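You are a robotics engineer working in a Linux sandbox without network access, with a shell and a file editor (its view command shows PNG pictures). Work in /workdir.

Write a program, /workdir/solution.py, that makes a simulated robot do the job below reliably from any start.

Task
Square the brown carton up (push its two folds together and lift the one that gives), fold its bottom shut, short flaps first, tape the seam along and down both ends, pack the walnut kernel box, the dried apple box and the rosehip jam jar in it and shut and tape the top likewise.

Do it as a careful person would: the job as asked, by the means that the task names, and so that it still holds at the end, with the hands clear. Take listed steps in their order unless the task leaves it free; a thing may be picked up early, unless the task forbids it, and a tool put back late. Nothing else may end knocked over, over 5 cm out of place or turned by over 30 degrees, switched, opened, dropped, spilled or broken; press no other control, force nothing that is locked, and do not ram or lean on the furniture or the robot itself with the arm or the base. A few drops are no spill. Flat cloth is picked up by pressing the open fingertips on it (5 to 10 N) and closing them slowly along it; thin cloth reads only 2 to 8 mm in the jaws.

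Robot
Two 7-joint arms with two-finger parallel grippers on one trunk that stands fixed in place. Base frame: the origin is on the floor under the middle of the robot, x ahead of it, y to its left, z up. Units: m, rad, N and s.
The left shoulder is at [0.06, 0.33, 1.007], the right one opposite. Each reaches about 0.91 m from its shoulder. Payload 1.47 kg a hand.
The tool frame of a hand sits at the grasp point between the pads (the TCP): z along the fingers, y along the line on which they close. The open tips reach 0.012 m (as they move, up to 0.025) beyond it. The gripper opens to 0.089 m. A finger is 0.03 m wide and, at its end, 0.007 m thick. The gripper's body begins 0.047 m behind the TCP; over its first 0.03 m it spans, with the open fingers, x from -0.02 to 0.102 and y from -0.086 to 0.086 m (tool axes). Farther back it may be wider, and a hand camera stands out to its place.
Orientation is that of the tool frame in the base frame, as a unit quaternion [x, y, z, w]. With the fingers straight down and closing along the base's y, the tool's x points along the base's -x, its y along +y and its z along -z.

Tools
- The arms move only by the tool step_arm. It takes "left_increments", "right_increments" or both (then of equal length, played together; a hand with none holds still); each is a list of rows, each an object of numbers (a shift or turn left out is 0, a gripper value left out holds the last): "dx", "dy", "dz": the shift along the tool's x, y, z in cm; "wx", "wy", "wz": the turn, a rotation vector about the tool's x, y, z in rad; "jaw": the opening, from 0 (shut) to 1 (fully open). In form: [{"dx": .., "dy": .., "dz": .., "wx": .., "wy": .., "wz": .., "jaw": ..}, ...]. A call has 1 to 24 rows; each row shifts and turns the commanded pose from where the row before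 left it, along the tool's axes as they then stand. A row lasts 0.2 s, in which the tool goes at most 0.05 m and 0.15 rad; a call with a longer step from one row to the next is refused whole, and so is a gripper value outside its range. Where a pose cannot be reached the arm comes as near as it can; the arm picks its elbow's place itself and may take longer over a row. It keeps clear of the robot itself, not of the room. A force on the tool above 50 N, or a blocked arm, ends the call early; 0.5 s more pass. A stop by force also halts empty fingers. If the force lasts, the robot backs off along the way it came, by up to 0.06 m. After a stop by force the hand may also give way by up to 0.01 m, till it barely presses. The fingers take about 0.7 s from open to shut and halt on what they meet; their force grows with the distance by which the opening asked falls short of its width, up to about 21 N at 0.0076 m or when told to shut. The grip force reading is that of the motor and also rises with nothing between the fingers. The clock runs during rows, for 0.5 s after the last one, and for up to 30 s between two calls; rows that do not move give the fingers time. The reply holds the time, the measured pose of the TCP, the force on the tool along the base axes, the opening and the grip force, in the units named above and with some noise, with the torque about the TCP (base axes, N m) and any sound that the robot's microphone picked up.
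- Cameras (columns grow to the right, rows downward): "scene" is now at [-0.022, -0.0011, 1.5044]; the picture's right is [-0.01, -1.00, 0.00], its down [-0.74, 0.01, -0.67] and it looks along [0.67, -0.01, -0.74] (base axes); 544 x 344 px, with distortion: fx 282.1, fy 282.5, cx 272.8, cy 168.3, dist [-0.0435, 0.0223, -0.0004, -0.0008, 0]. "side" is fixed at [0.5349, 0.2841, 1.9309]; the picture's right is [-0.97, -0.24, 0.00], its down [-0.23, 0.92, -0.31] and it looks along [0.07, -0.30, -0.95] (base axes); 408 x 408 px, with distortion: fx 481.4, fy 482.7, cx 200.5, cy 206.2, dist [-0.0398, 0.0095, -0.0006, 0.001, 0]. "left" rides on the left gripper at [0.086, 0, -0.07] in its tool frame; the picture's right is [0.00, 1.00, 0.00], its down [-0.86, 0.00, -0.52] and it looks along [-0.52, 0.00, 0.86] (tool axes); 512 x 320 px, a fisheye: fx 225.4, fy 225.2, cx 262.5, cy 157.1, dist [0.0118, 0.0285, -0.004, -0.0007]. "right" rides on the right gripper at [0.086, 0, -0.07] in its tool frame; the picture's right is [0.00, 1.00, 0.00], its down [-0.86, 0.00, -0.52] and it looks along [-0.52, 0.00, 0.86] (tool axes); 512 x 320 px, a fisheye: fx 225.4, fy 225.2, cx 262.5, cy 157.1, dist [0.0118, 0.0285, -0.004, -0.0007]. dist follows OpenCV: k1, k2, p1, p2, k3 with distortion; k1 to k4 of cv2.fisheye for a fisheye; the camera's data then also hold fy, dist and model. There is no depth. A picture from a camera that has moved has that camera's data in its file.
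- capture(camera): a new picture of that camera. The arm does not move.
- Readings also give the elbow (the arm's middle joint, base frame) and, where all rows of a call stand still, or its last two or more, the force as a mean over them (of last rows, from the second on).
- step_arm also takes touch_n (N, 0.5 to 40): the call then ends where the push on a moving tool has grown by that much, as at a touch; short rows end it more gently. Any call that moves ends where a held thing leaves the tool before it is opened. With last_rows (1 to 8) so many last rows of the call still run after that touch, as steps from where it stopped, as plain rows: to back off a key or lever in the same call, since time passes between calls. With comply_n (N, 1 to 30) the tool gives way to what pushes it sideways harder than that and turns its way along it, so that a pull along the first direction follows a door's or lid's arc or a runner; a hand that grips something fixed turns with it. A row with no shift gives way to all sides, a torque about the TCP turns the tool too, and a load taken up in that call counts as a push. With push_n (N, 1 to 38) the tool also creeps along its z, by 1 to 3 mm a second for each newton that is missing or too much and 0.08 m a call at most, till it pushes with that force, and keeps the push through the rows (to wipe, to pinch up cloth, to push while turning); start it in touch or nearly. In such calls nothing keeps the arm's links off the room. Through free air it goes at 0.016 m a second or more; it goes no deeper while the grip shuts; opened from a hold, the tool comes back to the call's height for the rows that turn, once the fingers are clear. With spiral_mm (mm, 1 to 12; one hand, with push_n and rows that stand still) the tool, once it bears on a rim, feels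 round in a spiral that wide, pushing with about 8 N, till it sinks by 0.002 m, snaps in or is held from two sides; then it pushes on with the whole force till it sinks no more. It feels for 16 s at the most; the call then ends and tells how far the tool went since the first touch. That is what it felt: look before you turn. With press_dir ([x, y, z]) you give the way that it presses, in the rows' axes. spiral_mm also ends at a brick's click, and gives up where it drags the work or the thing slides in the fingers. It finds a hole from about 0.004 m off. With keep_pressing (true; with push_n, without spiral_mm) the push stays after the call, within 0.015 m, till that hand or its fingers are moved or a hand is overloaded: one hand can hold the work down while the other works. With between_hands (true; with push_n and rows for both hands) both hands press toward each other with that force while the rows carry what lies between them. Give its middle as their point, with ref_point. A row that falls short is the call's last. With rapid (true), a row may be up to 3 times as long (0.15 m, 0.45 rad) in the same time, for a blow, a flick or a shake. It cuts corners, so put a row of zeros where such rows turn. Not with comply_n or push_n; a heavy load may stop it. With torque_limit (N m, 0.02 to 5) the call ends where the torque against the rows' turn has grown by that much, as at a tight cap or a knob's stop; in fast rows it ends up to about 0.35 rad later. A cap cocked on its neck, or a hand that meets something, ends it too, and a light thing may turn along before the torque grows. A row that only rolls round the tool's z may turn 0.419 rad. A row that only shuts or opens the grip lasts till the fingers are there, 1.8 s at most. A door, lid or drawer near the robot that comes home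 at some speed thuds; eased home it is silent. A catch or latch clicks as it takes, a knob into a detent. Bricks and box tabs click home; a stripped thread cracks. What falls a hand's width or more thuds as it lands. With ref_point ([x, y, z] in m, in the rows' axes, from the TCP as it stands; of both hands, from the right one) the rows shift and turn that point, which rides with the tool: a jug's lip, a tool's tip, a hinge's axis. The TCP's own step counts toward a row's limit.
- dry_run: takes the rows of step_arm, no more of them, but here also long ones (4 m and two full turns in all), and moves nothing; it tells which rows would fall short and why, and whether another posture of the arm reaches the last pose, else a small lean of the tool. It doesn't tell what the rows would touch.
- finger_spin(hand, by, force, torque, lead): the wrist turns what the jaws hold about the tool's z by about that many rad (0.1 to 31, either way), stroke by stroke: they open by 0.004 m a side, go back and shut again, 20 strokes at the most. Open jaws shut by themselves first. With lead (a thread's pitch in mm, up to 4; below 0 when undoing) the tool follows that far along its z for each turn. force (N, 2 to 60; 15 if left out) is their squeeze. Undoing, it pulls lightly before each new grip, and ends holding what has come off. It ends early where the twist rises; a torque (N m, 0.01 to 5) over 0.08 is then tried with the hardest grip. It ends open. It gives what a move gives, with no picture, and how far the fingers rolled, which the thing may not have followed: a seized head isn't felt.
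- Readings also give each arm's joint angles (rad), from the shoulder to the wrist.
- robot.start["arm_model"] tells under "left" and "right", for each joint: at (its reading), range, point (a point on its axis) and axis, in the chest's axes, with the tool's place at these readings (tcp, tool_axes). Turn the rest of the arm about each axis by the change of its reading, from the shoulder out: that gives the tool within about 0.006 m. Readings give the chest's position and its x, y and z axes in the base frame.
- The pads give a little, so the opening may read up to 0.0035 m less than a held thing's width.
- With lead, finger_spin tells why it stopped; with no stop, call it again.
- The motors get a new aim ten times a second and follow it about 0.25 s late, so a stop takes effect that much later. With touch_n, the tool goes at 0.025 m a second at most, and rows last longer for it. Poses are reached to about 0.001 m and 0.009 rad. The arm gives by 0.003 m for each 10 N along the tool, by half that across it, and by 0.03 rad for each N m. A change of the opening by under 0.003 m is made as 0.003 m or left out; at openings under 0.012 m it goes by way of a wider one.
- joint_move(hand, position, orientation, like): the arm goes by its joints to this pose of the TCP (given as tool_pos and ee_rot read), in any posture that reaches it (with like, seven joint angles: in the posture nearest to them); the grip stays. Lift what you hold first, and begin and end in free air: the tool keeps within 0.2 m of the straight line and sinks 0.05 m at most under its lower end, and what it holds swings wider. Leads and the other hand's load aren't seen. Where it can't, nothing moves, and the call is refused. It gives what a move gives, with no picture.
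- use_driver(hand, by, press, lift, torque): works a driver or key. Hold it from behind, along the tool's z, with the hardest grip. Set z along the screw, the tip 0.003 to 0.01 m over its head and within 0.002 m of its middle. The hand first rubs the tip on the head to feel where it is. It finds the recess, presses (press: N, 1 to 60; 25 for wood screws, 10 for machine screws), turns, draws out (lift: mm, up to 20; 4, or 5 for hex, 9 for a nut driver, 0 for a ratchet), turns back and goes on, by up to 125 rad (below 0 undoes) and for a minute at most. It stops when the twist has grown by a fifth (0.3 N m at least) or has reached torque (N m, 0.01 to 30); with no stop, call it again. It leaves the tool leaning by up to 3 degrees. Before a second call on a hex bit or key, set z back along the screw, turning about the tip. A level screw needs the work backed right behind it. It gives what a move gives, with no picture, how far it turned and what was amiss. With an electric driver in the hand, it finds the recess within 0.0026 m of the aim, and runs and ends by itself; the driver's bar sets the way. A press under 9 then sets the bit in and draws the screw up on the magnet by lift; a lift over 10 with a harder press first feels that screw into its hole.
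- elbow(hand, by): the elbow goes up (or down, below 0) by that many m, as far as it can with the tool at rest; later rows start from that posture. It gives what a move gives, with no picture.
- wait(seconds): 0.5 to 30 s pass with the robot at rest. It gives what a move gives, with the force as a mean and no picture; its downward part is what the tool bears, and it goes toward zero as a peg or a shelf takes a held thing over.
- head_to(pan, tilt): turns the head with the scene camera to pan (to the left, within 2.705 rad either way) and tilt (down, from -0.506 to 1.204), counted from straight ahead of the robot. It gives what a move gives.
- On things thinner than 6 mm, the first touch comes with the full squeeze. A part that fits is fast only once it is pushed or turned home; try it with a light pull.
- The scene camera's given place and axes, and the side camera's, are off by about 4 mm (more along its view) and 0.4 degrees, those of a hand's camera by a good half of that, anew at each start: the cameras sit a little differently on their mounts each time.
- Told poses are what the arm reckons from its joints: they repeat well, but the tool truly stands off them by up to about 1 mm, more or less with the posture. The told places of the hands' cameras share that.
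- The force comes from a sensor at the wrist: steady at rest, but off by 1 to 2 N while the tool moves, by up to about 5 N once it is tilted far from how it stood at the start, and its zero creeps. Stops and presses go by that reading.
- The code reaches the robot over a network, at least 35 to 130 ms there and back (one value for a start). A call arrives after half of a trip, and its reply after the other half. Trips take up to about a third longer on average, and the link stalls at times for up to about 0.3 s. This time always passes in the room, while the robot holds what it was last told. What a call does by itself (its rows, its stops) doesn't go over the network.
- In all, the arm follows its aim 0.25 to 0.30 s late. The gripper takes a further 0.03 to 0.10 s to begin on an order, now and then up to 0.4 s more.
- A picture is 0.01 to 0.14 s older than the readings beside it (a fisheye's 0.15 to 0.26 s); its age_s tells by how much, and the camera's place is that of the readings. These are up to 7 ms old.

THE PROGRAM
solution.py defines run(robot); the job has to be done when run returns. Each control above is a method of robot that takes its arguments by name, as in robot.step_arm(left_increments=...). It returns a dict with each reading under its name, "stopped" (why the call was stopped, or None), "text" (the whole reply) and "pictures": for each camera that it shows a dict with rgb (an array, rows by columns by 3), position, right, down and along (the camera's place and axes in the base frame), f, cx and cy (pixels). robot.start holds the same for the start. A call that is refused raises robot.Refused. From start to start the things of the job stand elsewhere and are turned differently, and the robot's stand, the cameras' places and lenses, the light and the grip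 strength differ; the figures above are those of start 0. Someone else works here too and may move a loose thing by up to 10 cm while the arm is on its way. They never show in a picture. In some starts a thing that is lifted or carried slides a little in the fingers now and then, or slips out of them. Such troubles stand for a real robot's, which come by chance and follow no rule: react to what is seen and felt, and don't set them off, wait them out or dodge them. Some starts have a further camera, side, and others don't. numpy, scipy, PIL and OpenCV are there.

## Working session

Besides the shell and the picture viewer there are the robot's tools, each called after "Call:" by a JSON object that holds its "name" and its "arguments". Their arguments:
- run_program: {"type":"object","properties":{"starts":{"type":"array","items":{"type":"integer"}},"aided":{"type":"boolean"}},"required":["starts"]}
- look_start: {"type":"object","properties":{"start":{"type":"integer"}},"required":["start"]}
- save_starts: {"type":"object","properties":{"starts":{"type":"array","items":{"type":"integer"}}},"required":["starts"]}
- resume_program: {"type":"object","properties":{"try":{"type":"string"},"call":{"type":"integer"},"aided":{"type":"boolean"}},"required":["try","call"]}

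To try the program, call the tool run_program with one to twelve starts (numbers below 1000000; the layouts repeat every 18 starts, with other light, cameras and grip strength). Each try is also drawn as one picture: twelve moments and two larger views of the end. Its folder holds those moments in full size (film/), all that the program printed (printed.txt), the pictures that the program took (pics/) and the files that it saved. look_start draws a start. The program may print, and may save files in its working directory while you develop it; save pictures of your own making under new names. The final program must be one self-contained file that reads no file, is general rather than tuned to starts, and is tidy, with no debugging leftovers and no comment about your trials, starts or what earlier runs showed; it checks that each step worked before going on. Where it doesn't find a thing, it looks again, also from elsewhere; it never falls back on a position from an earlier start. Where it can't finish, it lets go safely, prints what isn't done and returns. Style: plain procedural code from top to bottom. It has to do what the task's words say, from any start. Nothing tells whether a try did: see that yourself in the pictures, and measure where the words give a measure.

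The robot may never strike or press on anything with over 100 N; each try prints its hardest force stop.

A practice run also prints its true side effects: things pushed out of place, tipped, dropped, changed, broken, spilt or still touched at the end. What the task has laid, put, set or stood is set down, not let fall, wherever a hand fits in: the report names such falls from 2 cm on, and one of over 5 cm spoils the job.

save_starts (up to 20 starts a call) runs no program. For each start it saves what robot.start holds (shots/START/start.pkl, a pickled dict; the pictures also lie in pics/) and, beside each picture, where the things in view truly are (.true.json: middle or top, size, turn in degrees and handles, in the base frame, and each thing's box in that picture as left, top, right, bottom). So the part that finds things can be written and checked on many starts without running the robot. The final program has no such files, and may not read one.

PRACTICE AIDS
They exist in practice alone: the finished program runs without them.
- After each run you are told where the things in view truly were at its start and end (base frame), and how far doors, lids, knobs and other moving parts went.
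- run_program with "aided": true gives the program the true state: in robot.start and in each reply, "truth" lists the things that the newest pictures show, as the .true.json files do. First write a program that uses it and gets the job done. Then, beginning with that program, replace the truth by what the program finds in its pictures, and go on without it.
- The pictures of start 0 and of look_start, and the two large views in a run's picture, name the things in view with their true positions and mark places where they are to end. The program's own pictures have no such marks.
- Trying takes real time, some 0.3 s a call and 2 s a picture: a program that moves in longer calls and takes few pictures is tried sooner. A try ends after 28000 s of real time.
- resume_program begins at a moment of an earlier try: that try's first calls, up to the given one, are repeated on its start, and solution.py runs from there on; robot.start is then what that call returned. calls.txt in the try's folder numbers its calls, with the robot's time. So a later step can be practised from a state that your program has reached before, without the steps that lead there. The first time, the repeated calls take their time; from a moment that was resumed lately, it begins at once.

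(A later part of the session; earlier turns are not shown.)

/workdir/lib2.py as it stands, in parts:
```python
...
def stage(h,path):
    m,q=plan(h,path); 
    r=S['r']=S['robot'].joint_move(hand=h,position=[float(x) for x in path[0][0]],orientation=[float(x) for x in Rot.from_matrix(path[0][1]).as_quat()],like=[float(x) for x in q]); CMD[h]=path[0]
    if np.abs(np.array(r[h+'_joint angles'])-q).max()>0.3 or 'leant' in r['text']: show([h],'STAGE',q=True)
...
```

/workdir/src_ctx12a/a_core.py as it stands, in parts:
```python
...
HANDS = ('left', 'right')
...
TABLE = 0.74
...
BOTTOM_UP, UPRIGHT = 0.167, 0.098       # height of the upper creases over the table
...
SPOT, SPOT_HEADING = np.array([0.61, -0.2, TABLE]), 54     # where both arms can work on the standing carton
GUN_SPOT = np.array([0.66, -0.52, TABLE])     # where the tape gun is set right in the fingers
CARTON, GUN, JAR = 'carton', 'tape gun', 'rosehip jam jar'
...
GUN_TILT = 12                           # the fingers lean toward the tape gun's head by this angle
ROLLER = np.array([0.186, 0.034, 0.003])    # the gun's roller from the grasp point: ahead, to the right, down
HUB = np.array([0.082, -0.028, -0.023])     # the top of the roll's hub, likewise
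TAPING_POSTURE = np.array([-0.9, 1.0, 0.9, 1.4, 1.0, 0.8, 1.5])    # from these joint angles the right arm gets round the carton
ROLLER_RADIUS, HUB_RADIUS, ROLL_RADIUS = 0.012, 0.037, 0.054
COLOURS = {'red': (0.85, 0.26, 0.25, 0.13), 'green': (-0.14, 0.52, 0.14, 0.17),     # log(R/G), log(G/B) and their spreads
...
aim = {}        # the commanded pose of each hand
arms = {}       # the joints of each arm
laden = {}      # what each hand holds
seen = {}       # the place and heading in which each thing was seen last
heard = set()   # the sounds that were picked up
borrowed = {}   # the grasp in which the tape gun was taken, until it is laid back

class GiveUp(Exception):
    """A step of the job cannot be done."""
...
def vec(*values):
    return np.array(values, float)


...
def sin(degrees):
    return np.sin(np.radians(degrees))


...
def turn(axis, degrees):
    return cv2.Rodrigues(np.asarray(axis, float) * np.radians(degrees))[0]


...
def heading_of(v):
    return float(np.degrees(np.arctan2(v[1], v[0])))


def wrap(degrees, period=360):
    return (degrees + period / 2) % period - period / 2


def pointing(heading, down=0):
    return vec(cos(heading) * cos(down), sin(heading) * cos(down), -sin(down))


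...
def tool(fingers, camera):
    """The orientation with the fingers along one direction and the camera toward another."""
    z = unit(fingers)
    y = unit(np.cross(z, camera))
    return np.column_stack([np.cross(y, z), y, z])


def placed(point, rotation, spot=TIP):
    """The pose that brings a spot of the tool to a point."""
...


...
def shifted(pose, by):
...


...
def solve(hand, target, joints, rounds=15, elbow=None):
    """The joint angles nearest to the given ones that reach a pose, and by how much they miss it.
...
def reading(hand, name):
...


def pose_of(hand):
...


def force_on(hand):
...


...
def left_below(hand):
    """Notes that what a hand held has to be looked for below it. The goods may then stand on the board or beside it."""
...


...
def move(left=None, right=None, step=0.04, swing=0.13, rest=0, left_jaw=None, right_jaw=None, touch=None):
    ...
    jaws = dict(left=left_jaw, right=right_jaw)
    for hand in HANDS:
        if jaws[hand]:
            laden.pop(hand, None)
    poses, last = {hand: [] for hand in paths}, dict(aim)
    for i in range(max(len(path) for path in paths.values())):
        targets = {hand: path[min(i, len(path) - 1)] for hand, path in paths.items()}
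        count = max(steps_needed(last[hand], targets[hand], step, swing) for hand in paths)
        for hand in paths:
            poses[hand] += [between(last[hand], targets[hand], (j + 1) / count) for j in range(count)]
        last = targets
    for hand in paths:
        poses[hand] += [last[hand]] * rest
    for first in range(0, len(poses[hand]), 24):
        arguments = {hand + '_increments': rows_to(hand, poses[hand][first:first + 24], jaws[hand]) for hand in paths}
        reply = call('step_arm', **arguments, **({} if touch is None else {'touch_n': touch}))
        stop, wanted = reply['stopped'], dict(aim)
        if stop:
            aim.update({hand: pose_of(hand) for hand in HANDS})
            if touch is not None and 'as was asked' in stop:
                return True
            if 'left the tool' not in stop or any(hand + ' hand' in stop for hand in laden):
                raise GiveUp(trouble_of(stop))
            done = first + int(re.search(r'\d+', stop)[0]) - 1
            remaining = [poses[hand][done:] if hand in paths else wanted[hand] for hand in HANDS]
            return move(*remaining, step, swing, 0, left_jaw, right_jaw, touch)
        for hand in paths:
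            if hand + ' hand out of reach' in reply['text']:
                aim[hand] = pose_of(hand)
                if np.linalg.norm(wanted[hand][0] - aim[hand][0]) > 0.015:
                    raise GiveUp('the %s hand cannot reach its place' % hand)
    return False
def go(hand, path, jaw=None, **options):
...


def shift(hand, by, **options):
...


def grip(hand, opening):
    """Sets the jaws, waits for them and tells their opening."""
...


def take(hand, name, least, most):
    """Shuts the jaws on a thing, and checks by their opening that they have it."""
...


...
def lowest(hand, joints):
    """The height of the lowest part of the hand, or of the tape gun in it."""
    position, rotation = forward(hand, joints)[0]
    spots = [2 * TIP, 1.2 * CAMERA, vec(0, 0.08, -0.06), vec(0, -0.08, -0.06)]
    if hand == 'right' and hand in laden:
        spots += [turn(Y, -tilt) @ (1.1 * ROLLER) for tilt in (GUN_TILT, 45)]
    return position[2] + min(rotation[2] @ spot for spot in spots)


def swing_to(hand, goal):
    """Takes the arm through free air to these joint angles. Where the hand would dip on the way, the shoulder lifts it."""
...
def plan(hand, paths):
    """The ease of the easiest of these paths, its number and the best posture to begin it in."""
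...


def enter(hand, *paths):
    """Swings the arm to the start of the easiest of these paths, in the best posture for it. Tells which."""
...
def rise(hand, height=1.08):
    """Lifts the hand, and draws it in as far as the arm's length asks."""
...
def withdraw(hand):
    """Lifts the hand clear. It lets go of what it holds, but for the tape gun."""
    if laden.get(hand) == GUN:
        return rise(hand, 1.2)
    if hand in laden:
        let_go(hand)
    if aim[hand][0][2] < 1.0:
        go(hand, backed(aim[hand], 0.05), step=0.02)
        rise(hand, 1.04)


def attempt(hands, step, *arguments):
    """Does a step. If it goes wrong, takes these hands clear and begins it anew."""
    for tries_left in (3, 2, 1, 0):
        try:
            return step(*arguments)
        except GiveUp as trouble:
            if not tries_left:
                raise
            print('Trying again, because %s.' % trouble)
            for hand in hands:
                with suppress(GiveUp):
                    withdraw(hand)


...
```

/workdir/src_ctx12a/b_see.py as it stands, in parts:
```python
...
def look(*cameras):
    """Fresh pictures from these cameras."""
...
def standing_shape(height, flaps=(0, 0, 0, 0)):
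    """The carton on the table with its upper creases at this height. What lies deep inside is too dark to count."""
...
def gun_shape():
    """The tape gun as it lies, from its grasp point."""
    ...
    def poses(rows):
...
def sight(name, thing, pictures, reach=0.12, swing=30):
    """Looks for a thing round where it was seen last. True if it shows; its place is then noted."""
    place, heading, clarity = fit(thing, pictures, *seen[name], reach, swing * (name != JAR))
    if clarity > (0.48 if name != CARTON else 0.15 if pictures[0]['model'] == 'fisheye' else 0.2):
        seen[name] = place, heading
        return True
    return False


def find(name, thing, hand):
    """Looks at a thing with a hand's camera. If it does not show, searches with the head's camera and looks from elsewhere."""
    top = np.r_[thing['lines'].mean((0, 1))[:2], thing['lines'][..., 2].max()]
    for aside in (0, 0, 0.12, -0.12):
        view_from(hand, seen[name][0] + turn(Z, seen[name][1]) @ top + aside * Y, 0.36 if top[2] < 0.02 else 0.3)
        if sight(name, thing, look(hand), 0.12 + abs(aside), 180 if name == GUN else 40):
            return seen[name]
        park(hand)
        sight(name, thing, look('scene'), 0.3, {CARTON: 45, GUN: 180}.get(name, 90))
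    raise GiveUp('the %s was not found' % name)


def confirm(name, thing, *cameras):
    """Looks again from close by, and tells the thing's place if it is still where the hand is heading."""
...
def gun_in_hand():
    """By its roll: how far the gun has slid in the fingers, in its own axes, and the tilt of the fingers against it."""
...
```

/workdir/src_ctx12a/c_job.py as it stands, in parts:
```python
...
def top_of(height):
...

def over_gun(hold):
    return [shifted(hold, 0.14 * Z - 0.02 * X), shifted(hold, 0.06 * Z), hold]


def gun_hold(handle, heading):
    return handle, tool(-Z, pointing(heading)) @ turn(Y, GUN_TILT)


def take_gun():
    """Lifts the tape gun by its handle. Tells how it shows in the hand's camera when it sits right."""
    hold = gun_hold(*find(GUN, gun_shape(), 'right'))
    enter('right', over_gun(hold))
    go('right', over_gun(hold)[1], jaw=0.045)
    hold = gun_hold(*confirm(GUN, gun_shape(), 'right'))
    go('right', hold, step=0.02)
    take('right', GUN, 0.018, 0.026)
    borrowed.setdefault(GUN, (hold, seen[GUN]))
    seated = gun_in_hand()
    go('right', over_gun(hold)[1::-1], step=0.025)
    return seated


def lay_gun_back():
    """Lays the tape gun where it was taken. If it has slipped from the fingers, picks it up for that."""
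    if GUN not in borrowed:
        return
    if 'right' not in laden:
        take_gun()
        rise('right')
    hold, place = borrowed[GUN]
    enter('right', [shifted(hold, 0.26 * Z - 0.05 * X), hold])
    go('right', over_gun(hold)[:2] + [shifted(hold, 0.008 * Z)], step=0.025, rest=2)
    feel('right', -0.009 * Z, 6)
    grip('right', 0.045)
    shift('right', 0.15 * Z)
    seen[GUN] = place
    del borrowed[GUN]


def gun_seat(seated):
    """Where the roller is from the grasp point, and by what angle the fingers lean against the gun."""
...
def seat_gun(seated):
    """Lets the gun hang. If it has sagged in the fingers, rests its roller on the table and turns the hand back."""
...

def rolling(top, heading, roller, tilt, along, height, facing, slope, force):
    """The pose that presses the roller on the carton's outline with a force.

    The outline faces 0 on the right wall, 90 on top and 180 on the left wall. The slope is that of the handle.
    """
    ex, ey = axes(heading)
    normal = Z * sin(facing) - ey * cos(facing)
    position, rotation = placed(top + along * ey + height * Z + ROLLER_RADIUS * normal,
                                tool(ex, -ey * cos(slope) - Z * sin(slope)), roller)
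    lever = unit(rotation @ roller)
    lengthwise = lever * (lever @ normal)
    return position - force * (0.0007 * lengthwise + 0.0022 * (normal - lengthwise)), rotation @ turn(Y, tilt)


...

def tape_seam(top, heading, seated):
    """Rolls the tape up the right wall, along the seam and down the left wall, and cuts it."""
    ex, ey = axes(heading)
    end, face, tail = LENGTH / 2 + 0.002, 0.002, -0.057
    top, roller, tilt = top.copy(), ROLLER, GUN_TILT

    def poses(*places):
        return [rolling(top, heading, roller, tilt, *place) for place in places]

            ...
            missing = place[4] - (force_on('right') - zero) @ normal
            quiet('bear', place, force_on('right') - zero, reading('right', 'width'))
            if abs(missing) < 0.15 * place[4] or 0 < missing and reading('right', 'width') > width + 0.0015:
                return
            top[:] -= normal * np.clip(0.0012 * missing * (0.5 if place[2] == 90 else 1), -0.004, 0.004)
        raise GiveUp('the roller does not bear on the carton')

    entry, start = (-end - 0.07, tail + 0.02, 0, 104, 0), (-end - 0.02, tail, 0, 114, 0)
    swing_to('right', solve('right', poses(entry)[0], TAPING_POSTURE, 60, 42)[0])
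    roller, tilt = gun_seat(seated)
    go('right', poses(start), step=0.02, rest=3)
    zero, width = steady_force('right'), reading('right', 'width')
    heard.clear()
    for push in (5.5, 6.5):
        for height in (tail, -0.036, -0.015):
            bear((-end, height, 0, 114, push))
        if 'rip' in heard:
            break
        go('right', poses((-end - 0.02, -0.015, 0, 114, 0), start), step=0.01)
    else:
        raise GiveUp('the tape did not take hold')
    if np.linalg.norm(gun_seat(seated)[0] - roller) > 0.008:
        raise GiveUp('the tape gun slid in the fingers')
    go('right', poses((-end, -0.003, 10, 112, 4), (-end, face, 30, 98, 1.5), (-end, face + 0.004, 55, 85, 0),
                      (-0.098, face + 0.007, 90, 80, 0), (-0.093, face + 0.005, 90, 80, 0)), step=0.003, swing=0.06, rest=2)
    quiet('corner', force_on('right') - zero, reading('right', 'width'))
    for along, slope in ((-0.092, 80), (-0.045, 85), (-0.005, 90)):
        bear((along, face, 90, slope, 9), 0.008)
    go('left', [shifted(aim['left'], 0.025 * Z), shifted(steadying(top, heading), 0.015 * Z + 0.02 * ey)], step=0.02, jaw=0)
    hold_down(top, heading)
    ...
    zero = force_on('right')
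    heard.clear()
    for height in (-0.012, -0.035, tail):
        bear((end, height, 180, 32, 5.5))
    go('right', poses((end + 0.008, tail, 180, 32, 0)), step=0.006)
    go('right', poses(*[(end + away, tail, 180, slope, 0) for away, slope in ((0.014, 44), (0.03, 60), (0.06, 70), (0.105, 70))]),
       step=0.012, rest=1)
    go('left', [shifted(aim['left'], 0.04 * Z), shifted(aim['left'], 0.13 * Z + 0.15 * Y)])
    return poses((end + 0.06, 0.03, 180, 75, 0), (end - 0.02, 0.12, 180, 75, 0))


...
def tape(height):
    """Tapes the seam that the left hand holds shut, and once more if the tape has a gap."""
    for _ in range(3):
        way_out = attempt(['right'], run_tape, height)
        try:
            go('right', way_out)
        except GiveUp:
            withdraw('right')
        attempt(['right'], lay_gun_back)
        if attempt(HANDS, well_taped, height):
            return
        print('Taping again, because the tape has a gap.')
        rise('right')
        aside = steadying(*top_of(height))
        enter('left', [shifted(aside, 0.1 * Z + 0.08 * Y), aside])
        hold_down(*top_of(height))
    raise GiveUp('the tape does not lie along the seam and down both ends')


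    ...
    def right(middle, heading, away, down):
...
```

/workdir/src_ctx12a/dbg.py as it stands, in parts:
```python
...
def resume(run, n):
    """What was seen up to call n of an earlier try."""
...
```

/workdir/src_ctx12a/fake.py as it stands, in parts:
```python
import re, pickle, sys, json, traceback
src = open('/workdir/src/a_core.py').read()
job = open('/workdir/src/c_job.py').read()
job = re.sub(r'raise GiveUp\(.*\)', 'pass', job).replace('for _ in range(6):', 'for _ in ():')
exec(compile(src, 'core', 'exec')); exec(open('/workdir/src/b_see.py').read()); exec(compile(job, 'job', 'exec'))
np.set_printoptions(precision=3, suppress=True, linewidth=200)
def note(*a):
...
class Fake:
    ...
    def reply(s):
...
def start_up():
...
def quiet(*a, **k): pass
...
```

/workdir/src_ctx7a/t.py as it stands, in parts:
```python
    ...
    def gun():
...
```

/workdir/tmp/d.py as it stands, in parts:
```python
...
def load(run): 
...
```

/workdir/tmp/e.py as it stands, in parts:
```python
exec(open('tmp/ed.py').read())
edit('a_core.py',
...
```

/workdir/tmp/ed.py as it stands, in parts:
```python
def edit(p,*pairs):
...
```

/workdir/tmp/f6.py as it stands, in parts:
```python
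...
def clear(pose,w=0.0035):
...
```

```bash
cd /workdir && grep -h "tape gun" runs/086*/trace.txt | grep -o "see [a-z_/]* tape gun.*q[0-9.]*" | awk '{print $2,$NF}' | sed 's/tape\/run_tape\///' | sort | awk '{k=$1; v=substr($2,2)+0; if(!(k in lo)||v<lo[k])lo[k]=v; if(v>hi[k])hi[k]=v} END{for(k in lo)print k,lo[k],hi[k]}'
cat > tmp/e1.py <<'E'
exec(open('tmp/ed.py').read())
edit('a_core.py',
("GUN_SPOT = np.array([0.66, -0.52, TABLE])     # where the tape gun is set right in the fingers",
 "GUN_SPOT = np.array([0.68, -0.53, TABLE])     # where the tape gun has room to turn round its middle"),
("HUB = np.array([0.082, -0.028, -0.023])     # the top of the roll's hub, likewise",
 "HUB = np.array([0.082, -0.028, -0.023])     # the top of the roll's hub, likewise\nTOE = np.array([0.198, 0, 0.032])           # the front end of its plate, likewise\nGUN_MIDDLE = 0.045                          # how far ahead of the grasp point its middle is"),
("borrowed = {}   # the grasp in which the tape gun was taken, until it is laid back",
 "borrowed = {}   # where the tape gun lay and how it sat in the hand, until it is laid back"),
("""        for hand in paths:
            if hand + ' hand out of reach' in reply['text']:""",
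"""        for hand in paths:
            if hand + ' hand out of reach' in reply['text']:"""),
("""        stop, wanted = reply['stopped'], dict(aim)
        if stop:
            aim.update({hand: pose_of(hand) for hand in HANDS})
            if touch""",
"""        stop, wanted = reply['stopped'], dict(aim)
        if stop:
            aim.update({hand: pose_of(hand) for hand in HANDS})
        for hand, name in laden.items():
            if name != CARTON and reading(hand, 'width') < 0.008:
                raise GiveUp('the %s slipped from the fingers' % left_below(hand))
        if stop:
            if touch"""),
("""    if laden.get(hand) == GUN:
        return rise(hand, 1.2)
""","""    if laden.get(hand) == GUN:
        return
"""),
('''    """Lifts the hand clear. It lets go of what it holds, but for the tape gun."""''','''    """Lets go of what the hand holds and lifts it clear. With the tape gun, it stays as it is."""'''),
("        spots += [turn(Y, -tilt) @ (1.1 * ROLLER) for tilt in (GUN_TILT, 45)]","        spots.append(turn(Y, -GUN_TILT) @ TOE)"),
)
edit('b_see.py',
("    if clarity > (0.48 if name != CARTON else 0.15 if pictures[0]['model'] == 'fisheye' else 0.2):",
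 "    close, far = {CARTON: (0.15, 0.2), GUN: (1.0, 0.48)}.get(name, (0.48, 0.48))\n    if clarity > (close if pictures[0]['model'] == 'fisheye' else far):"),
("        if sight(name, thing, look(hand), 0.12 + abs(aside), 180 if name == GUN else 40):",
 "        if sight(name, thing, look(hand), *((0.22, 180) if name == GUN else (0.12 + abs(aside), 40))):"),
)
edit('c_job.py',
(("def over_gun(hold):","def rolling("),
'''def over_gun(hold):
    return [shifted(hold, 0.14 * Z - 0.02 * X), shifted(hold, 0.06 * Z), hold]


def tipped(middle, heading, pitch, roller=ROLLER, tilt=GUN_TILT):
    """The right hand's pose when it has tipped the tape gun, which lay with its middle here, up on its front end."""
    toe = np.r_[middle[:2], TABLE + np.interp(pitch, [35, 62], [0, 0.004])] + (TOE[0] - GUN_MIDDLE) * pointing(heading)
    position, rotation = placed(toe, tool(-Z, pointing(heading)) @ turn(Y, -pitch), TOE + roller - ROLLER)
    return position, rotation @ turn(Y, tilt)


def raising(handle, heading, *seat):
    """The way on which the tape gun is slid to its spot, turned toward the robot and tipped up until it nearly hangs.

    Held out level, it would sag in the fingers.
    """
    middle, heading = handle + GUN_MIDDLE * pointing(heading), wrap(heading)
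    turning = [(heading, 2)] * (abs(heading) > 30) + [(h, 2) for h in range(150, -31, -30)] + [(-60, 5), (-90, 10), (-115, 18)]
    stages = [stage for stage in turning if stage[0] <= heading] + [(-130, 30), (-135, 41), (-135, 52), (-135, 62)]
    return [tipped(middle, heading, pitch, *seat) for pitch in (0, 2)] + [tipped(GUN_SPOT, *stage, *seat) for stage in stages]


def fetch_gun(handle, heading):
    """Slides the tape gun to its spot with the fingers slanting as far as the arm's reach asks, and turns it away from the robot."""
    outward, ahead = heading_of(handle - arms['right']['points'][1]), pointing(heading)
    for part, lean in [(part, lean) for part in (1, 0.6, 0.3, 0) for lean in (0, 20, 40)]:
        rotations = [tool(pointing(outward, 90 - lean), side * ahead) for side in (1, -1)]
        offset = (TOE[2] + 0.01 * sin(lean)) * Z - (GUN_MIDDLE + 0.03) * ahead
        ways = [over_gun((np.r_[handle[:2], TABLE] + GUN_MIDDLE * ahead + offset, rotation))
                + [(GUN_SPOT + turn(Z, by) @ offset, turn(Z, by) @ rotation) for by in np.linspace(0, -wrap(heading) * part, 6)]
                for rotation in rotations if rotation[2, 0] > -0.2]
        if plan('right', ways)[0] > 0.2:
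            break
    way = ways[enter('right', *ways)]
    go('right', way[1], jaw=0.055)
    confirm(GUN, gun_shape(), 'right')
    go('right', way[2], step=0.015)
    take('right', GUN, 0.018, 0.036)
    go('right', way[3:], step=0.015, swing=0.1)
    grip('right', 0.055)
    heading = wrap(heading) * (1 - part)
    seen[GUN] = GUN_SPOT + TOE[2] * Z - GUN_MIDDLE * pointing(heading), heading
    withdraw('right')


def take_gun():
    """Takes the lying tape gun by its handle, and notes how it shows in the hand's camera when it sits right."""
    for _ in range(4):
        place = find(GUN, gun_shape(), 'right')
        way = raising(*place)
        way = over_gun(way[0]) + way
        if plan('right', [way])[0] > 0.2:
            break
        borrowed.setdefault('place', place)
        fetch_gun(*place)
    enter('right', way)
    go('right', way[1], jaw=0.045)
    place = confirm(GUN, gun_shape(), 'right')
    go('right', raising(*place)[0], step=0.02)
    take('right', GUN, 0.018, 0.026)
    borrowed.setdefault('place', place)
    borrowed['seat'] = gun_in_hand()


def gun_seat():
    """Where the roller is from the grasp point, and by what angle the fingers lean against the gun."""
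    slide, tilt = gun_in_hand()
    return ROLLER + (slide - borrowed['seat'][0]) * (1, 0, 1), GUN_TILT + tilt - borrowed['seat'][1]


def lay_gun_back():
    """Brings the tape gun back to where it lay, from the hand or from where it has slipped to."""
    if not borrowed:
        return
    handle, heading = borrowed['place']
    if 'right' in laden:
        way = raising(handle, heading, *gun_seat())[::-1]
        if aim['right'][0][1] > GUN_SPOT[1] + 0.08:
            rise('right', TABLE + BOTTOM_UP + TOE[0] + 0.04)
        go('right', [shifted(way[0], max(0.03, aim['right'][0][2] - way[0][0][2] - 0.05) * Z), shifted(way[0], 0.03 * Z)])
    else:
        take_gun()
        way = raising(*seen[GUN])[:2] + [tipped(GUN_SPOT, h, 2) for h in np.linspace(wrap(seen[GUN][1]), heading, 6)] \\
            + raising(handle, heading)[1::-1]
    go('right', way, step=0.02, swing=0.1)
    grip('right', 0.045)
    shift('right', 0.15 * Z)
    seen[GUN] = borrowed.pop('place')
    borrowed.clear()


'''),
("def tape_seam(top, heading, seated):","def tape_seam(top, heading):"),
("""    swing_to('right', solve('right', poses(entry)[0], TAPING_POSTURE, 60, 42)[0])
    roller, tilt = gun_seat(seated)
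""","""    go('right', poses(entry), step=0.03)
    swing_to('right', solve('right', poses(entry)[0], TAPING_POSTURE, 60, 42)[0])
    roller, tilt = gun_seat()
"""),
("gun_seat(seated)[0] - roller","gun_seat()[0] - roller"),
("""    lay_gun_back()
    seated = take_gun()
    seat_gun(seated)
    sight(CARTON, standing_shape(height, (90, 90, 90, 90)), look('left'), 0.03)
    return tape_seam(*top_of(height), seated)
""","""    if 'right' in laden:
        lay_gun_back()
    take_gun()
    way = raising(*seen[GUN])
    go('right', way + [shifted(way[-1], 0.015 * Z)], step=0.02, swing=0.1)
    roller, tilt = gun_seat()
    if not 3 < tilt < 19 or np.linalg.norm(roller - ROLLER) > 0.014:
        raise GiveUp('the tape gun does not sit right in the hand')
    sight(CARTON, standing_shape(height, (90, 90, 90, 90)), look('left'), 0.03)
    return tape_seam(*top_of(height))
"""),
("(end - 0.02, 0.12, 180, 75, 0))","(end - 0.02, 0.05, 180, 75, 0))"),
("""        try:
            go('right', way_out)
        except GiveUp:
            withdraw('right')
""","""        with suppress(GiveUp):
            go('right', way_out)
"""),
)
E
cat tmp/ed.py; python3 tmp/e1.py && sh b.sh
cat > tmp/f13.py <<'E'
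exec(open('src/fake.py').read())
R=Fake(8); start_up()
H=pickle.load(open('tmp/homes.pkl','rb'))
def std(g,h):
    w=raising(g,h); return plan('right',[over_gun(w[0])+w])
print([(round(s,2),round(q[5],1)) for s,i,q in (std(vec(*H[k][0][:2],.772),H[k][1]) for k in H)])
def fetch(handle,heading):
    outward, ahead = heading_of(handle - arms['right']['points'][1]), pointing(heading)
    for part, lean in [(part, lean) for part in (1, 0.6, 0.3, 0) for lean in (0, 20, 40)]:
        rotations = [tool(pointing(outward, 90 - lean), side * ahead) for side in (1, -1)]
        offset = (TOE[2] + 0.01 * sin(lean)) * Z - (GUN_MIDDLE + 0.03) * ahead
        ways = [over_gun((np.r_[handle[:2], TABLE] + GUN_MIDDLE * ahead + offset, rotation))
                + [(GUN_SPOT + turn(Z, by) @ offset, turn(Z, by) @ rotation) for by in np.linspace(0, -wrap(heading) * part, 6)]
                for rotation in rotations if rotation[2, 0] > -0.2]
        if plan('right', ways)[0] > 0.2:
            heading = wrap(heading) * (1 - part)
            return (GUN_SPOT + TOE[2] * Z - GUN_MIDDLE * pointing(heading), heading),(part,lean)
    return None,None
for m in ((0.68,-0.53),(0.76,-0.42),(0.84,-0.36)):
  for h in range(-180,180,45):
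    g=vec(*m,.772)-0.045*pointing(h); p=(g,h); log=[]
    for _ in range(4):
        s,i,q=std(*p)
        if s>0.2: log.append('ok%.1f q6=%.1f'%(s,q[5])); break
        p,l=fetch(*p); log.append(l)
        if p is None: break
    print(m,h,log)
E
time python3 tmp/f13.py
```

```text
take_gun/confirm 1.31 1.51
survey 0.97 1.19
take_gun/find 1.5 1.64
lay_gun_back/take_gun/find 0.61 0.63
def edit(p,*pairs):
    p='/workdir/src/'+p; s=open(p).read()
    for a,b in pairs:
        if isinstance(a,tuple): i=s.index(a[0]); a=s[i:s.index(a[1],i)] if a[1] else s[i:]
        assert a in s,a
        s=s.replace(a,b)
    open(p,'w').write(s)
[(np.float64(0.91), np.float64(1.0)), (np.float64(0.62), np.float64(1.2)), (np.float64(0.91), np.float64(1.1)), (np.float64(0.91), np.float64(1.0)), (np.float64(0.9), np.float64(1.0)), (np.float64(0.9), np.float64(1.0)), (np.float64(0.91), np.float64(1.1)), (np.float64(0.91), np.float64(1.0)), (np.float64(0.87), np.float64(1.0)), (np.float64(0.91), np.float64(1.0)), (np.float64(0.87), np.float64(1.1)), (np.float64(0.91), np.float64(1.0)), (np.float64(0.91), np.float64(1.0)), (np.float64(0.91), np.float64(1.0)), (np.float64(0.84), np.float64(1.1)), (np.float64(0.91), np.float64(1.0)), (np.float64(0.91), np.float64(1.0)), (np.float64(0.91), np.float64(1.0))]
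(0.68, -0.53) -180 [(0.6, 20), 'ok0.8 q6=1.1']
(0.68, -0.53) -135 ['ok0.4 q6=1.5']
(0.68, -0.53) -90 ['ok0.9 q6=1.2']
(0.68, -0.53) -45 ['ok0.8 q6=0.9']
(0.68, -0.53) 0 ['ok0.9 q6=1.0']
(0.68, -0.53) 45 ['ok0.8 q6=1.3']
(0.68, -0.53) 90 ['ok0.6 q6=1.6']
(0.68, -0.53) 135 [(0.6, 20), 'ok0.8 q6=1.3']
(0.76, -0.42) -180 [(0.6, 20), 'ok0.8 q6=1.1']
(0.76, -0.42) -135 [(0.6, 20), 'ok0.8 q6=1.0']
(0.76, -0.42) -90 ['ok0.5 q6=1.4']
(0.76, -0.42) -45 ['ok0.8 q6=1.1']
(0.76, -0.42) 0 ['ok0.9 q6=1.0']
(0.76, -0.42) 45 ['ok0.8 q6=1.3']
(0.76, -0.42) 90 [(1, 20), 'ok0.9 q6=1.0']
(0.76, -0.42) 135 [(0.6, 20), 'ok0.8 q6=1.3']
(0.84, -0.36) -180 [None]
(0.84, -0.36) -135 [(0.6, 40), 'ok0.8 q6=1.0']
(0.84, -0.36) -90 [(1, 20), 'ok0.9 q6=1.0']
(0.84, -0.36) -45 [(1, 20), 'ok0.9 q6=1.0']
(0.84, -0.36) 0 ['ok0.5 q6=1.1']
(0.84, -0.36) 45 [(1, 20), 'ok0.9 q6=1.0']
(0.84, -0.36) 90 [(1, 20), 'ok0.9 q6=1.0']
(0.84, -0.36) 135 [(0.3, 40), 'ok0.5 q6=1.5']
real	0m26.546s
user	0m25.585s
sys	0m0.142s
```

```bash
cd /workdir && cat > tmp/e2.py <<'E'
exec(open('tmp/ed.py').read())
edit('a_core.py',
('''    """Lets go of what the hand holds and lifts it clear. With the tape gun, it stays as it is."""
    if laden.get(hand) == GUN:
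        return
''','''    """Lifts the hand clear. It lets go of what it holds, but for the tape gun, which it lifts only near the carton."""
    if laden.get(hand) == GUN:
        if aim[hand][0][1] > GUN_SPOT[1] + 0.08:
            rise(hand, 1.16)
        return
'''))
edit('c_job.py',
("""        if aim['right'][0][1] > GUN_SPOT[1] + 0.08:
            rise('right', TABLE + BOTTOM_UP + TOE[0] + 0.04)
""",""),
("""        with suppress(GiveUp):
            go('right', way_out)
""","""        try:
            go('right', way_out)
        except GiveUp:
            withdraw('right')
"""),
("""    go('right', way + [shifted(way[-1], 0.015 * Z)], step=0.02, swing=0.1)
""","""    for w in way[1:]: go('right', w, step=0.02, swing=0.1); quiet('raise', force_on('right'), reading('right', 'width'))
    go('right', [shifted(way[-1], 0.015 * Z)], step=0.02, swing=0.1)
"""),
("""    go('right', way, step=0.02, swing=0.1)
    grip('right', 0.045)""","""    for w in way: go('right', w, step=0.02, swing=0.1); quiet('lower', force_on('right'), reading('right', 'width'))
    grip('right', 0.045)"""),
)
E
python3 tmp/e2.py; grep -n "take_gun" runs/086_start64/trace.txt | head -3 | cut -c1-90; grep -n "run_tape" runs/086_start58/trace.txt | head -1 | cut -c1-90; cat > src/t.py <<'E'
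@guarded
def run(robot):
    resume('086_start64', 114)
    tape(BOTTOM_UP)
    note('gun', find(GUN, gun_shape(), 'right'))
E
sh b.sh; sh tr.sh 086_start64 108 116 | cut -c1-120; grep -n . runs/086_start64/calls.txt | sed -n 110,122p | cut -c1-100
```

```text
117:115 t206 tempt:461/run_tape:1293/take_gun:1130/find:791/view_from:480 | [0.54, -0.152,
118:116 t208 :461/run_tape:1293/take_gun:1130/find:792/look:1690/look:547 | [0.541, -0.151
119:#117 see tape/run_tape/take_gun/find tape gun (0.678 -0.563 -14) q1.59 moved 7  
119:117 t213 tempt:461/run_tape:1293/take_gun:1130/find:791/view_from:480 | [0.541, -0.151
108 shut_flaps:1113/fold_long_flaps:1095 | [.54 -.152 .929] F[-1.8 -1.0 9.7] w0.0221 | [.623 -.186 .933] F[.1 .5 3.0] w0
109 shut_flaps:1113/fold_long_flaps:1096 | [.54 -.152 .929] F[-4.0 .9 12.4] w0.0221 | [.623 -.186 .933] F[.6 -.1 2.1] w0
110 shut_flaps:1113/fold_long_flaps:1098 | [.54 -.152 .929] F[-4.5 1.0 12.5] w0.0221 | [.623 -.186 1.013] F[.1 .2 .6] w0
111 shut_flaps:1113/fold_long_flaps:1099 | [.54 -.152 .929] F[-3.7 .9 12.2] w0.0221 | [.573 -.285 1.092] F[.0 .2 .7] w0.
112 look:1690/look:547 | [.54 -.152 .929] F[-3.8 .9 12.4] w0.0221 | [.573 -.286 1.092] F[.0 -.1 .6] w0.0000
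#114 see shut_flaps carton (.611 -.203 53) q0.39 moved 3 err 0 -1 .4 bb=90 bt=3 fb=90 lb=90 lw=87 rb=90
116 look:1690/look:547 | [.541 -.151 .929] F[-2.4 -.4 12.6] w0.0221 | [.652 -.566 1.005] F[-1.0 .2 -.7] w0.0000
110:110 199.3 s step_arm
111:111 200.7 s step_arm
112:112 201.8 s step_arm
113:113 201.8 s capture
114:114 202.7 s capture
115:115 206.4 s joint_move
116:116 207.5 s step_arm
117:117 207.5 s capture
118:118 211.0 s joint_move
119:119 212.2 s step_arm
120:120 213.2 s step_arm
121:121 213.3 s capture
122:122 217.1 s step_arm
```

Call:
{"name": "resume_program", "arguments": {"try": "086_start64", "call": 114, "aided": true}}

```text
start 64: the program crashed; ended at 206 s after 3 calls; force stops 0; side effects: parcel back bottom is still touched; parcel front bottom is still touched; picture: runs/087_start64/film.png
truly, at the start (base frame, m): walnut kernel box middle [0.664, 0.128, 0.769], turned -82.0 degrees; brown carton inside top [0.627, -0.187, 0.813], turned -110.0 degrees; dried apple box middle [0.57, 0.114, 0.767], turned -76.0 degrees; rosehip jam jar middle [0.755, 0.141, 0.781], turned -72.0 degrees; brown carton back bottom flap middle [0.541, -0.305, 0.751], turned to 0.0 degrees (shut 90.0, open 0.0); brown carton right bottom flap middle [0.535, -0.334, 0.744], turned to -0.0 degrees (shut 90.0, open 0.0); brown carton back wall middle [0.62, -0.333, 0.751], turned to 178.0 degrees (shut 90.0, open 0.0); brown carton front bottom flap middle [0.588, -0.173, 0.742], turned to 0.0 degrees (shut 90.0, open 0.0); brown carton left bottom flap middle [0.602, -0.146, 0.748], turned to 0.0 degrees (shut 90.0, open 0.0); brown carton back top flap middle [0.699, -0.361, 0.751], turned to 0.0 degrees (shut 90.0, open 0.0); brown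 carton left wall middle [0.677, -0.172, 0.748], turned to 2.0 degrees (shut 90.0, open 0.0); brown carton front top flap middle [0.746, -0.229, 0.742], turned to 0.0 degrees (shut 90.0, open 0.0); brown carton left top flap middle [0.752, -0.199, 0.748], turned to 0.0 degrees (shut 90.0, open 0.0); produce board middle [0.661, 0.127, 0.744], turned -82.0 degrees; blue tape gun middle [0.726, -0.555, 0.769], turned -13.0 degrees
truly, at the end (base frame, m): brown carton middle [0.564, -0.258, 0.859], turned -37.0 degrees; walnut kernel box middle [0.664, 0.128, 0.769], turned -82.0 degrees; brown carton inside top [0.607, -0.201, 0.901], turned -37.0 degrees; dried apple box middle [0.57, 0.114, 0.767], turned -76.0 degrees; rosehip jam jar middle [0.755, 0.141, 0.781], turned -72.0 degrees; brown carton left bottom flap middle [0.556, -0.164, 0.903], turned to 90.0 degrees (shut 90.0, open 0.0); brown carton left wall middle [0.528, -0.141, 0.859], turned to 87.4 degrees (shut 90.0, open 0.0); brown carton front bottom flap middle [0.585, -0.229, 0.907], turned to 90.3 degrees (shut 90.0, open 0.0); brown carton back bottom flap middle [0.634, -0.175, 0.907], turned to 90.3 degrees (shut 90.0, open 0.0); brown carton back wall middle [0.655, -0.147, 0.859], turned to 92.6 degrees (shut 90.0, open 0.0); brown carton left top flap middle [0.528, -0.141, 0.779], turned to 0.0 degrees (shut 90.0, open 0.0); brown carton right bottom flap middle [0.663, -0.241, 0.903], turned to 90.0 degrees (shut 90.0, open 0.0); brown carton front top flap middle [0.564, -0.258, 0.775], turned to 0.0 degrees (shut 90.0, open 0.0); brown carton back top flap middle [0.654, -0.148, 0.775], turned to 2.9 degrees (shut 90.0, open 0.0); brown carton right wall middle [0.691, -0.264, 0.859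], turned to 87.4 degrees (shut 90.0, open 0.0); brown carton right top flap middle [0.691, -0.264, 0.779], turned to -0.0 degrees (shut 90.0, open 0.0)
truly, parts that move: brown carton back bottom flap turns from 90 (shut) to 0 (open) degrees: 0 at the start, -1.5 to 90.3 on the way, 90.3 at the end; brown carton right bottom flap turns from 90 (shut) to 0 (open) degrees: -0 at the start, -0 to 106.2 on the way, 90 at the end; brown carton back wall turns from 90 (shut) to 0 (open) degrees: 178 at the start, 45 to 178 on the way, 92.6 at the end; brown carton front bottom flap turns from 90 (shut) to 0 (open) degrees: 0 at the start, -1.5 to 90.3 on the way, 90.3 at the end; brown carton left bottom flap turns from 90 (shut) to 0 (open) degrees: 0 at the start, 0 to 119.7 on the way, 90 at the end; brown carton back top flap turns from 90 (shut) to 0 (open) degrees: 0 at the start, 0 to 2.9 on the way, 2.9 at the end; brown carton left wall turns from 90 (shut) to 0 (open) degrees: 2 at the start, 2 to 135 on the way, 87.4 at the end; brown carton front top flap turns from 90 (shut) to 0 (open) degrees: 0 at the start, -0.7 to 1.5 on the way, 0 at the end
Traceback (most recent call last):
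  File "solution.py", line 1754, in run
    try: f(robot); note('DONE')
         ~^^^^^^^
  File "solution.py", line 1765, in run
    tape(BOTTOM_UP)
    ~~~~^^^^^^^^^^^
  File "solution.py", line 1336, in tape
    way_out = attempt(['right'], run_tape, height)
  File "solution.py", line 469, in attempt
    return step(*arguments)
  File "solution.py", line 1322, in run_tape
    take_gun()
    ~~~~~~~~^^
  File "solution.py", line 1178, in take_gun
    way = raising(*place)
  File "solution.py", line 1146, in raising
    turning = [(heading, 2)] * (abs(heading) > 30) + [(h, 2) for h in range(150, -31, -30)] + [(-60, 5), (-90, 10), (-115, 18)]
              ~~~~~~~~~~~~~~~^~~~~~~~~~~~~~~~~~~~~
TypeError: can't multiply sequence by non-int of type 'numpy.bool'
```

```bash
cd /workdir && python3 - <<'E'
exec(open('tmp/ed.py').read())
edit('c_job.py',("[(heading, 2)] * (abs(heading) > 30) + [(h, 2)","[(heading, 2)] + [(h, 2)"))
E
grep "see shut_flaps " runs/086_start58/trace.txt | cut -c1-60; n=$(grep "see shut_flaps " runs/086_start58/trace.txt | sed -n 2p | cut -d' ' -f1 | tr -d '#'); echo $n; sed -i "s/resume(.*)/resume('086_start58', $n)/" src/t.py; sh b.sh
```

```text
#94 see shut_flaps carton (0.625 -0.214 51) q0.32 moved 20 e
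#116 see shut_flaps carton (0.611 -0.200 54) q0.30 moved 1 e
116
```

Call:
{"name": "resume_program", "arguments": {"try": "086_start58", "call": 116, "aided": true}}

```text
start 58: the program ran to its end; ended at 341 s after 70 calls; force stops 0; side effects: parcel back bottom is still touched; parcel gun is still touched; picture: runs/088_start58/film.png
truly, at the start (base frame, m): brown carton middle [0.643, -0.194, 0.742], turned -84.0 degrees; walnut kernel box middle [0.707, 0.196, 0.769], turned 2.0 degrees; brown carton inside top [0.601, -0.198, 0.813], turned -84.0 degrees; dried apple box middle [0.71, 0.101, 0.767], turned 7.0 degrees; rosehip jam jar middle [0.704, 0.288, 0.781], turned 12.0 degrees; brown carton left bottom flap middle [0.56, -0.172, 0.748], turned to 0.0 degrees (shut 90.0, open 0.0); brown carton front bottom flap middle [0.56, -0.203, 0.742], turned to 0.0 degrees (shut 90.0, open 0.0); brown carton back bottom flap middle [0.574, -0.342, 0.751], turned to 0.0 degrees (shut 90.0, open 0.0); brown carton left wall middle [0.64, -0.164, 0.748], turned to 2.0 degrees (shut 90.0, open 0.0); brown carton back wall middle [0.657, -0.333, 0.751], turned to 178.0 degrees (shut 90.0, open 0.0); brown carton left top flap middle [0.719, -0.156, 0.748], turned to 0.0 degrees (shut 90.0, open 0.0); brown carton front top flap middle [0.726, -0.185, 0.742], turned to 0.0 degrees (shut 90.0, open 0.0)
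truly, at the end (base frame, m): brown carton middle [0.563, -0.255, 0.859], turned -37.0 degrees; walnut kernel box middle [0.707, 0.196, 0.769], turned 2.0 degrees; brown carton inside top [0.606, -0.197, 0.901], turned -37.0 degrees; dried apple box middle [0.71, 0.101, 0.767], turned 7.0 degrees; rosehip jam jar middle [0.704, 0.288, 0.781], turned 12.0 degrees; brown carton back bottom flap middle [0.632, -0.172, 0.907], turned to 90.3 degrees (shut 90.0, open 0.0); blue tape gun middle [0.597, -0.553, 1.069], turned -117.0 degrees; brown carton left bottom flap middle [0.554, -0.16, 0.903], turned to 90.0 degrees (shut 90.0, open 0.0); brown carton back wall middle [0.653, -0.143, 0.859], turned to 92.4 degrees (shut 90.0, open 0.0); brown carton front bottom flap middle [0.584, -0.226, 0.907], turned to 90.3 degrees (shut 90.0, open 0.0); brown carton left wall middle [0.526, -0.138, 0.859], turned to 87.6 degrees (shut 90.0, open 0.0); brown carton right bottom flap middle [0.662, -0.237, 0.903], turned to 89.9 degrees (shut 90.0, open 0.0); brown carton back top flap middle [0.652, -0.144, 0.775], turned to 1.2 degrees (shut 90.0, open 0.0); brown carton right wall middle [0.69, -0.26, 0.859], turned to 87.6 degrees (shut 90.0, open 0.0); brown carton left top flap middle [0.526, -0.138, 0.779], turned to 0.0 degrees (shut 90.0, open 0.0); brown carton front top flap middle [0.563, -0.254, 0.775], turned to 1.2 degrees (shut 90.0, open 0.0)
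truly, parts that move: brown carton left bottom flap turns from 90 (shut) to 0 (open) degrees: 0 at the start, 0 to 119.3 on the way, 90 at the end; brown carton front bottom flap turns from 90 (shut) to 0 (open) degrees: 0 at the start, -1.4 to 90.3 on the way, 90.3 at the end; brown carton back bottom flap turns from 90 (shut) to 0 (open) degrees: 0 at the start, -1.6 to 90.3 on the way, 90.3 at the end; brown carton left wall turns from 90 (shut) to 0 (open) degrees: 2 at the start, 2 to 135 on the way, 87.6 at the end; brown carton back wall turns from 90 (shut) to 0 (open) degrees: 178 at the start, 45 to 178 on the way, 92.4 at the end; brown carton left top flap turns from 90 (shut) to 0 (open) degrees: 0 at the start, 0 to 0 on the way, 0 at the end; brown carton front top flap turns from 90 (shut) to 0 (open) degrees: 0 at the start, -0.8 to 1.3 on the way, 1.2 at the end; brown carton back top flap turns from 90 (shut) to 0 (open) degrees: 0 at the start, 0 to 3.4 on the way, 1.2 at the end
#60 !! tape:1336/attempt:469/run_tape:1330/tape_seam:1289 step_arm right hand out of reach, approached as far as the arm can: row 22 (row 22: joint 3, 5 at its end (1 is at the shoulder); short by 0.006 m and 0.017 rad) F [-2.0 1.000 17.0] [0.0000 0.0000 -5.0]
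Trying again, because the right hand cannot reach its place.
#64 !! tape:1336/attempt:469/run_tape:1321/lay_gun_back:1206 step_arm right hand out of reach, approached as far as the arm can: row 14 (row 14: the arm is stretched; short by 0.036 m and 0.07 rad) F [-1.000 -0.0000 16.0] [0.0000 -0.0000 -5.0]
Trying again, because the right hand cannot reach its place.
#67 !! tape:1336/attempt:469/run_tape:1321/lay_gun_back:1206 step_arm right hand out of reach, approached as far as the arm can: row 1 (row 1: joint 6 at its end (1 is at the shoulder); short by 0.027 m and 0.052 rad) F [-2.0 1.000 16.0] [-0.0000 -0.0000 -4.0]
Trying again, because the right hand cannot reach its place.
#70 !! tape:1336/attempt:469/run_tape:1321/lay_gun_back:1206 step_arm right hand out of reach, approached as far as the arm can: row 1 (row 1: joint 6 at its end (1 is at the shoulder); short by 0.027 m and 0.052 rad) F [-1.000 0.0000 16.0] [0.0000 0.0000 -4.0]
#70 GIVEUP the right hand cannot reach its place
```

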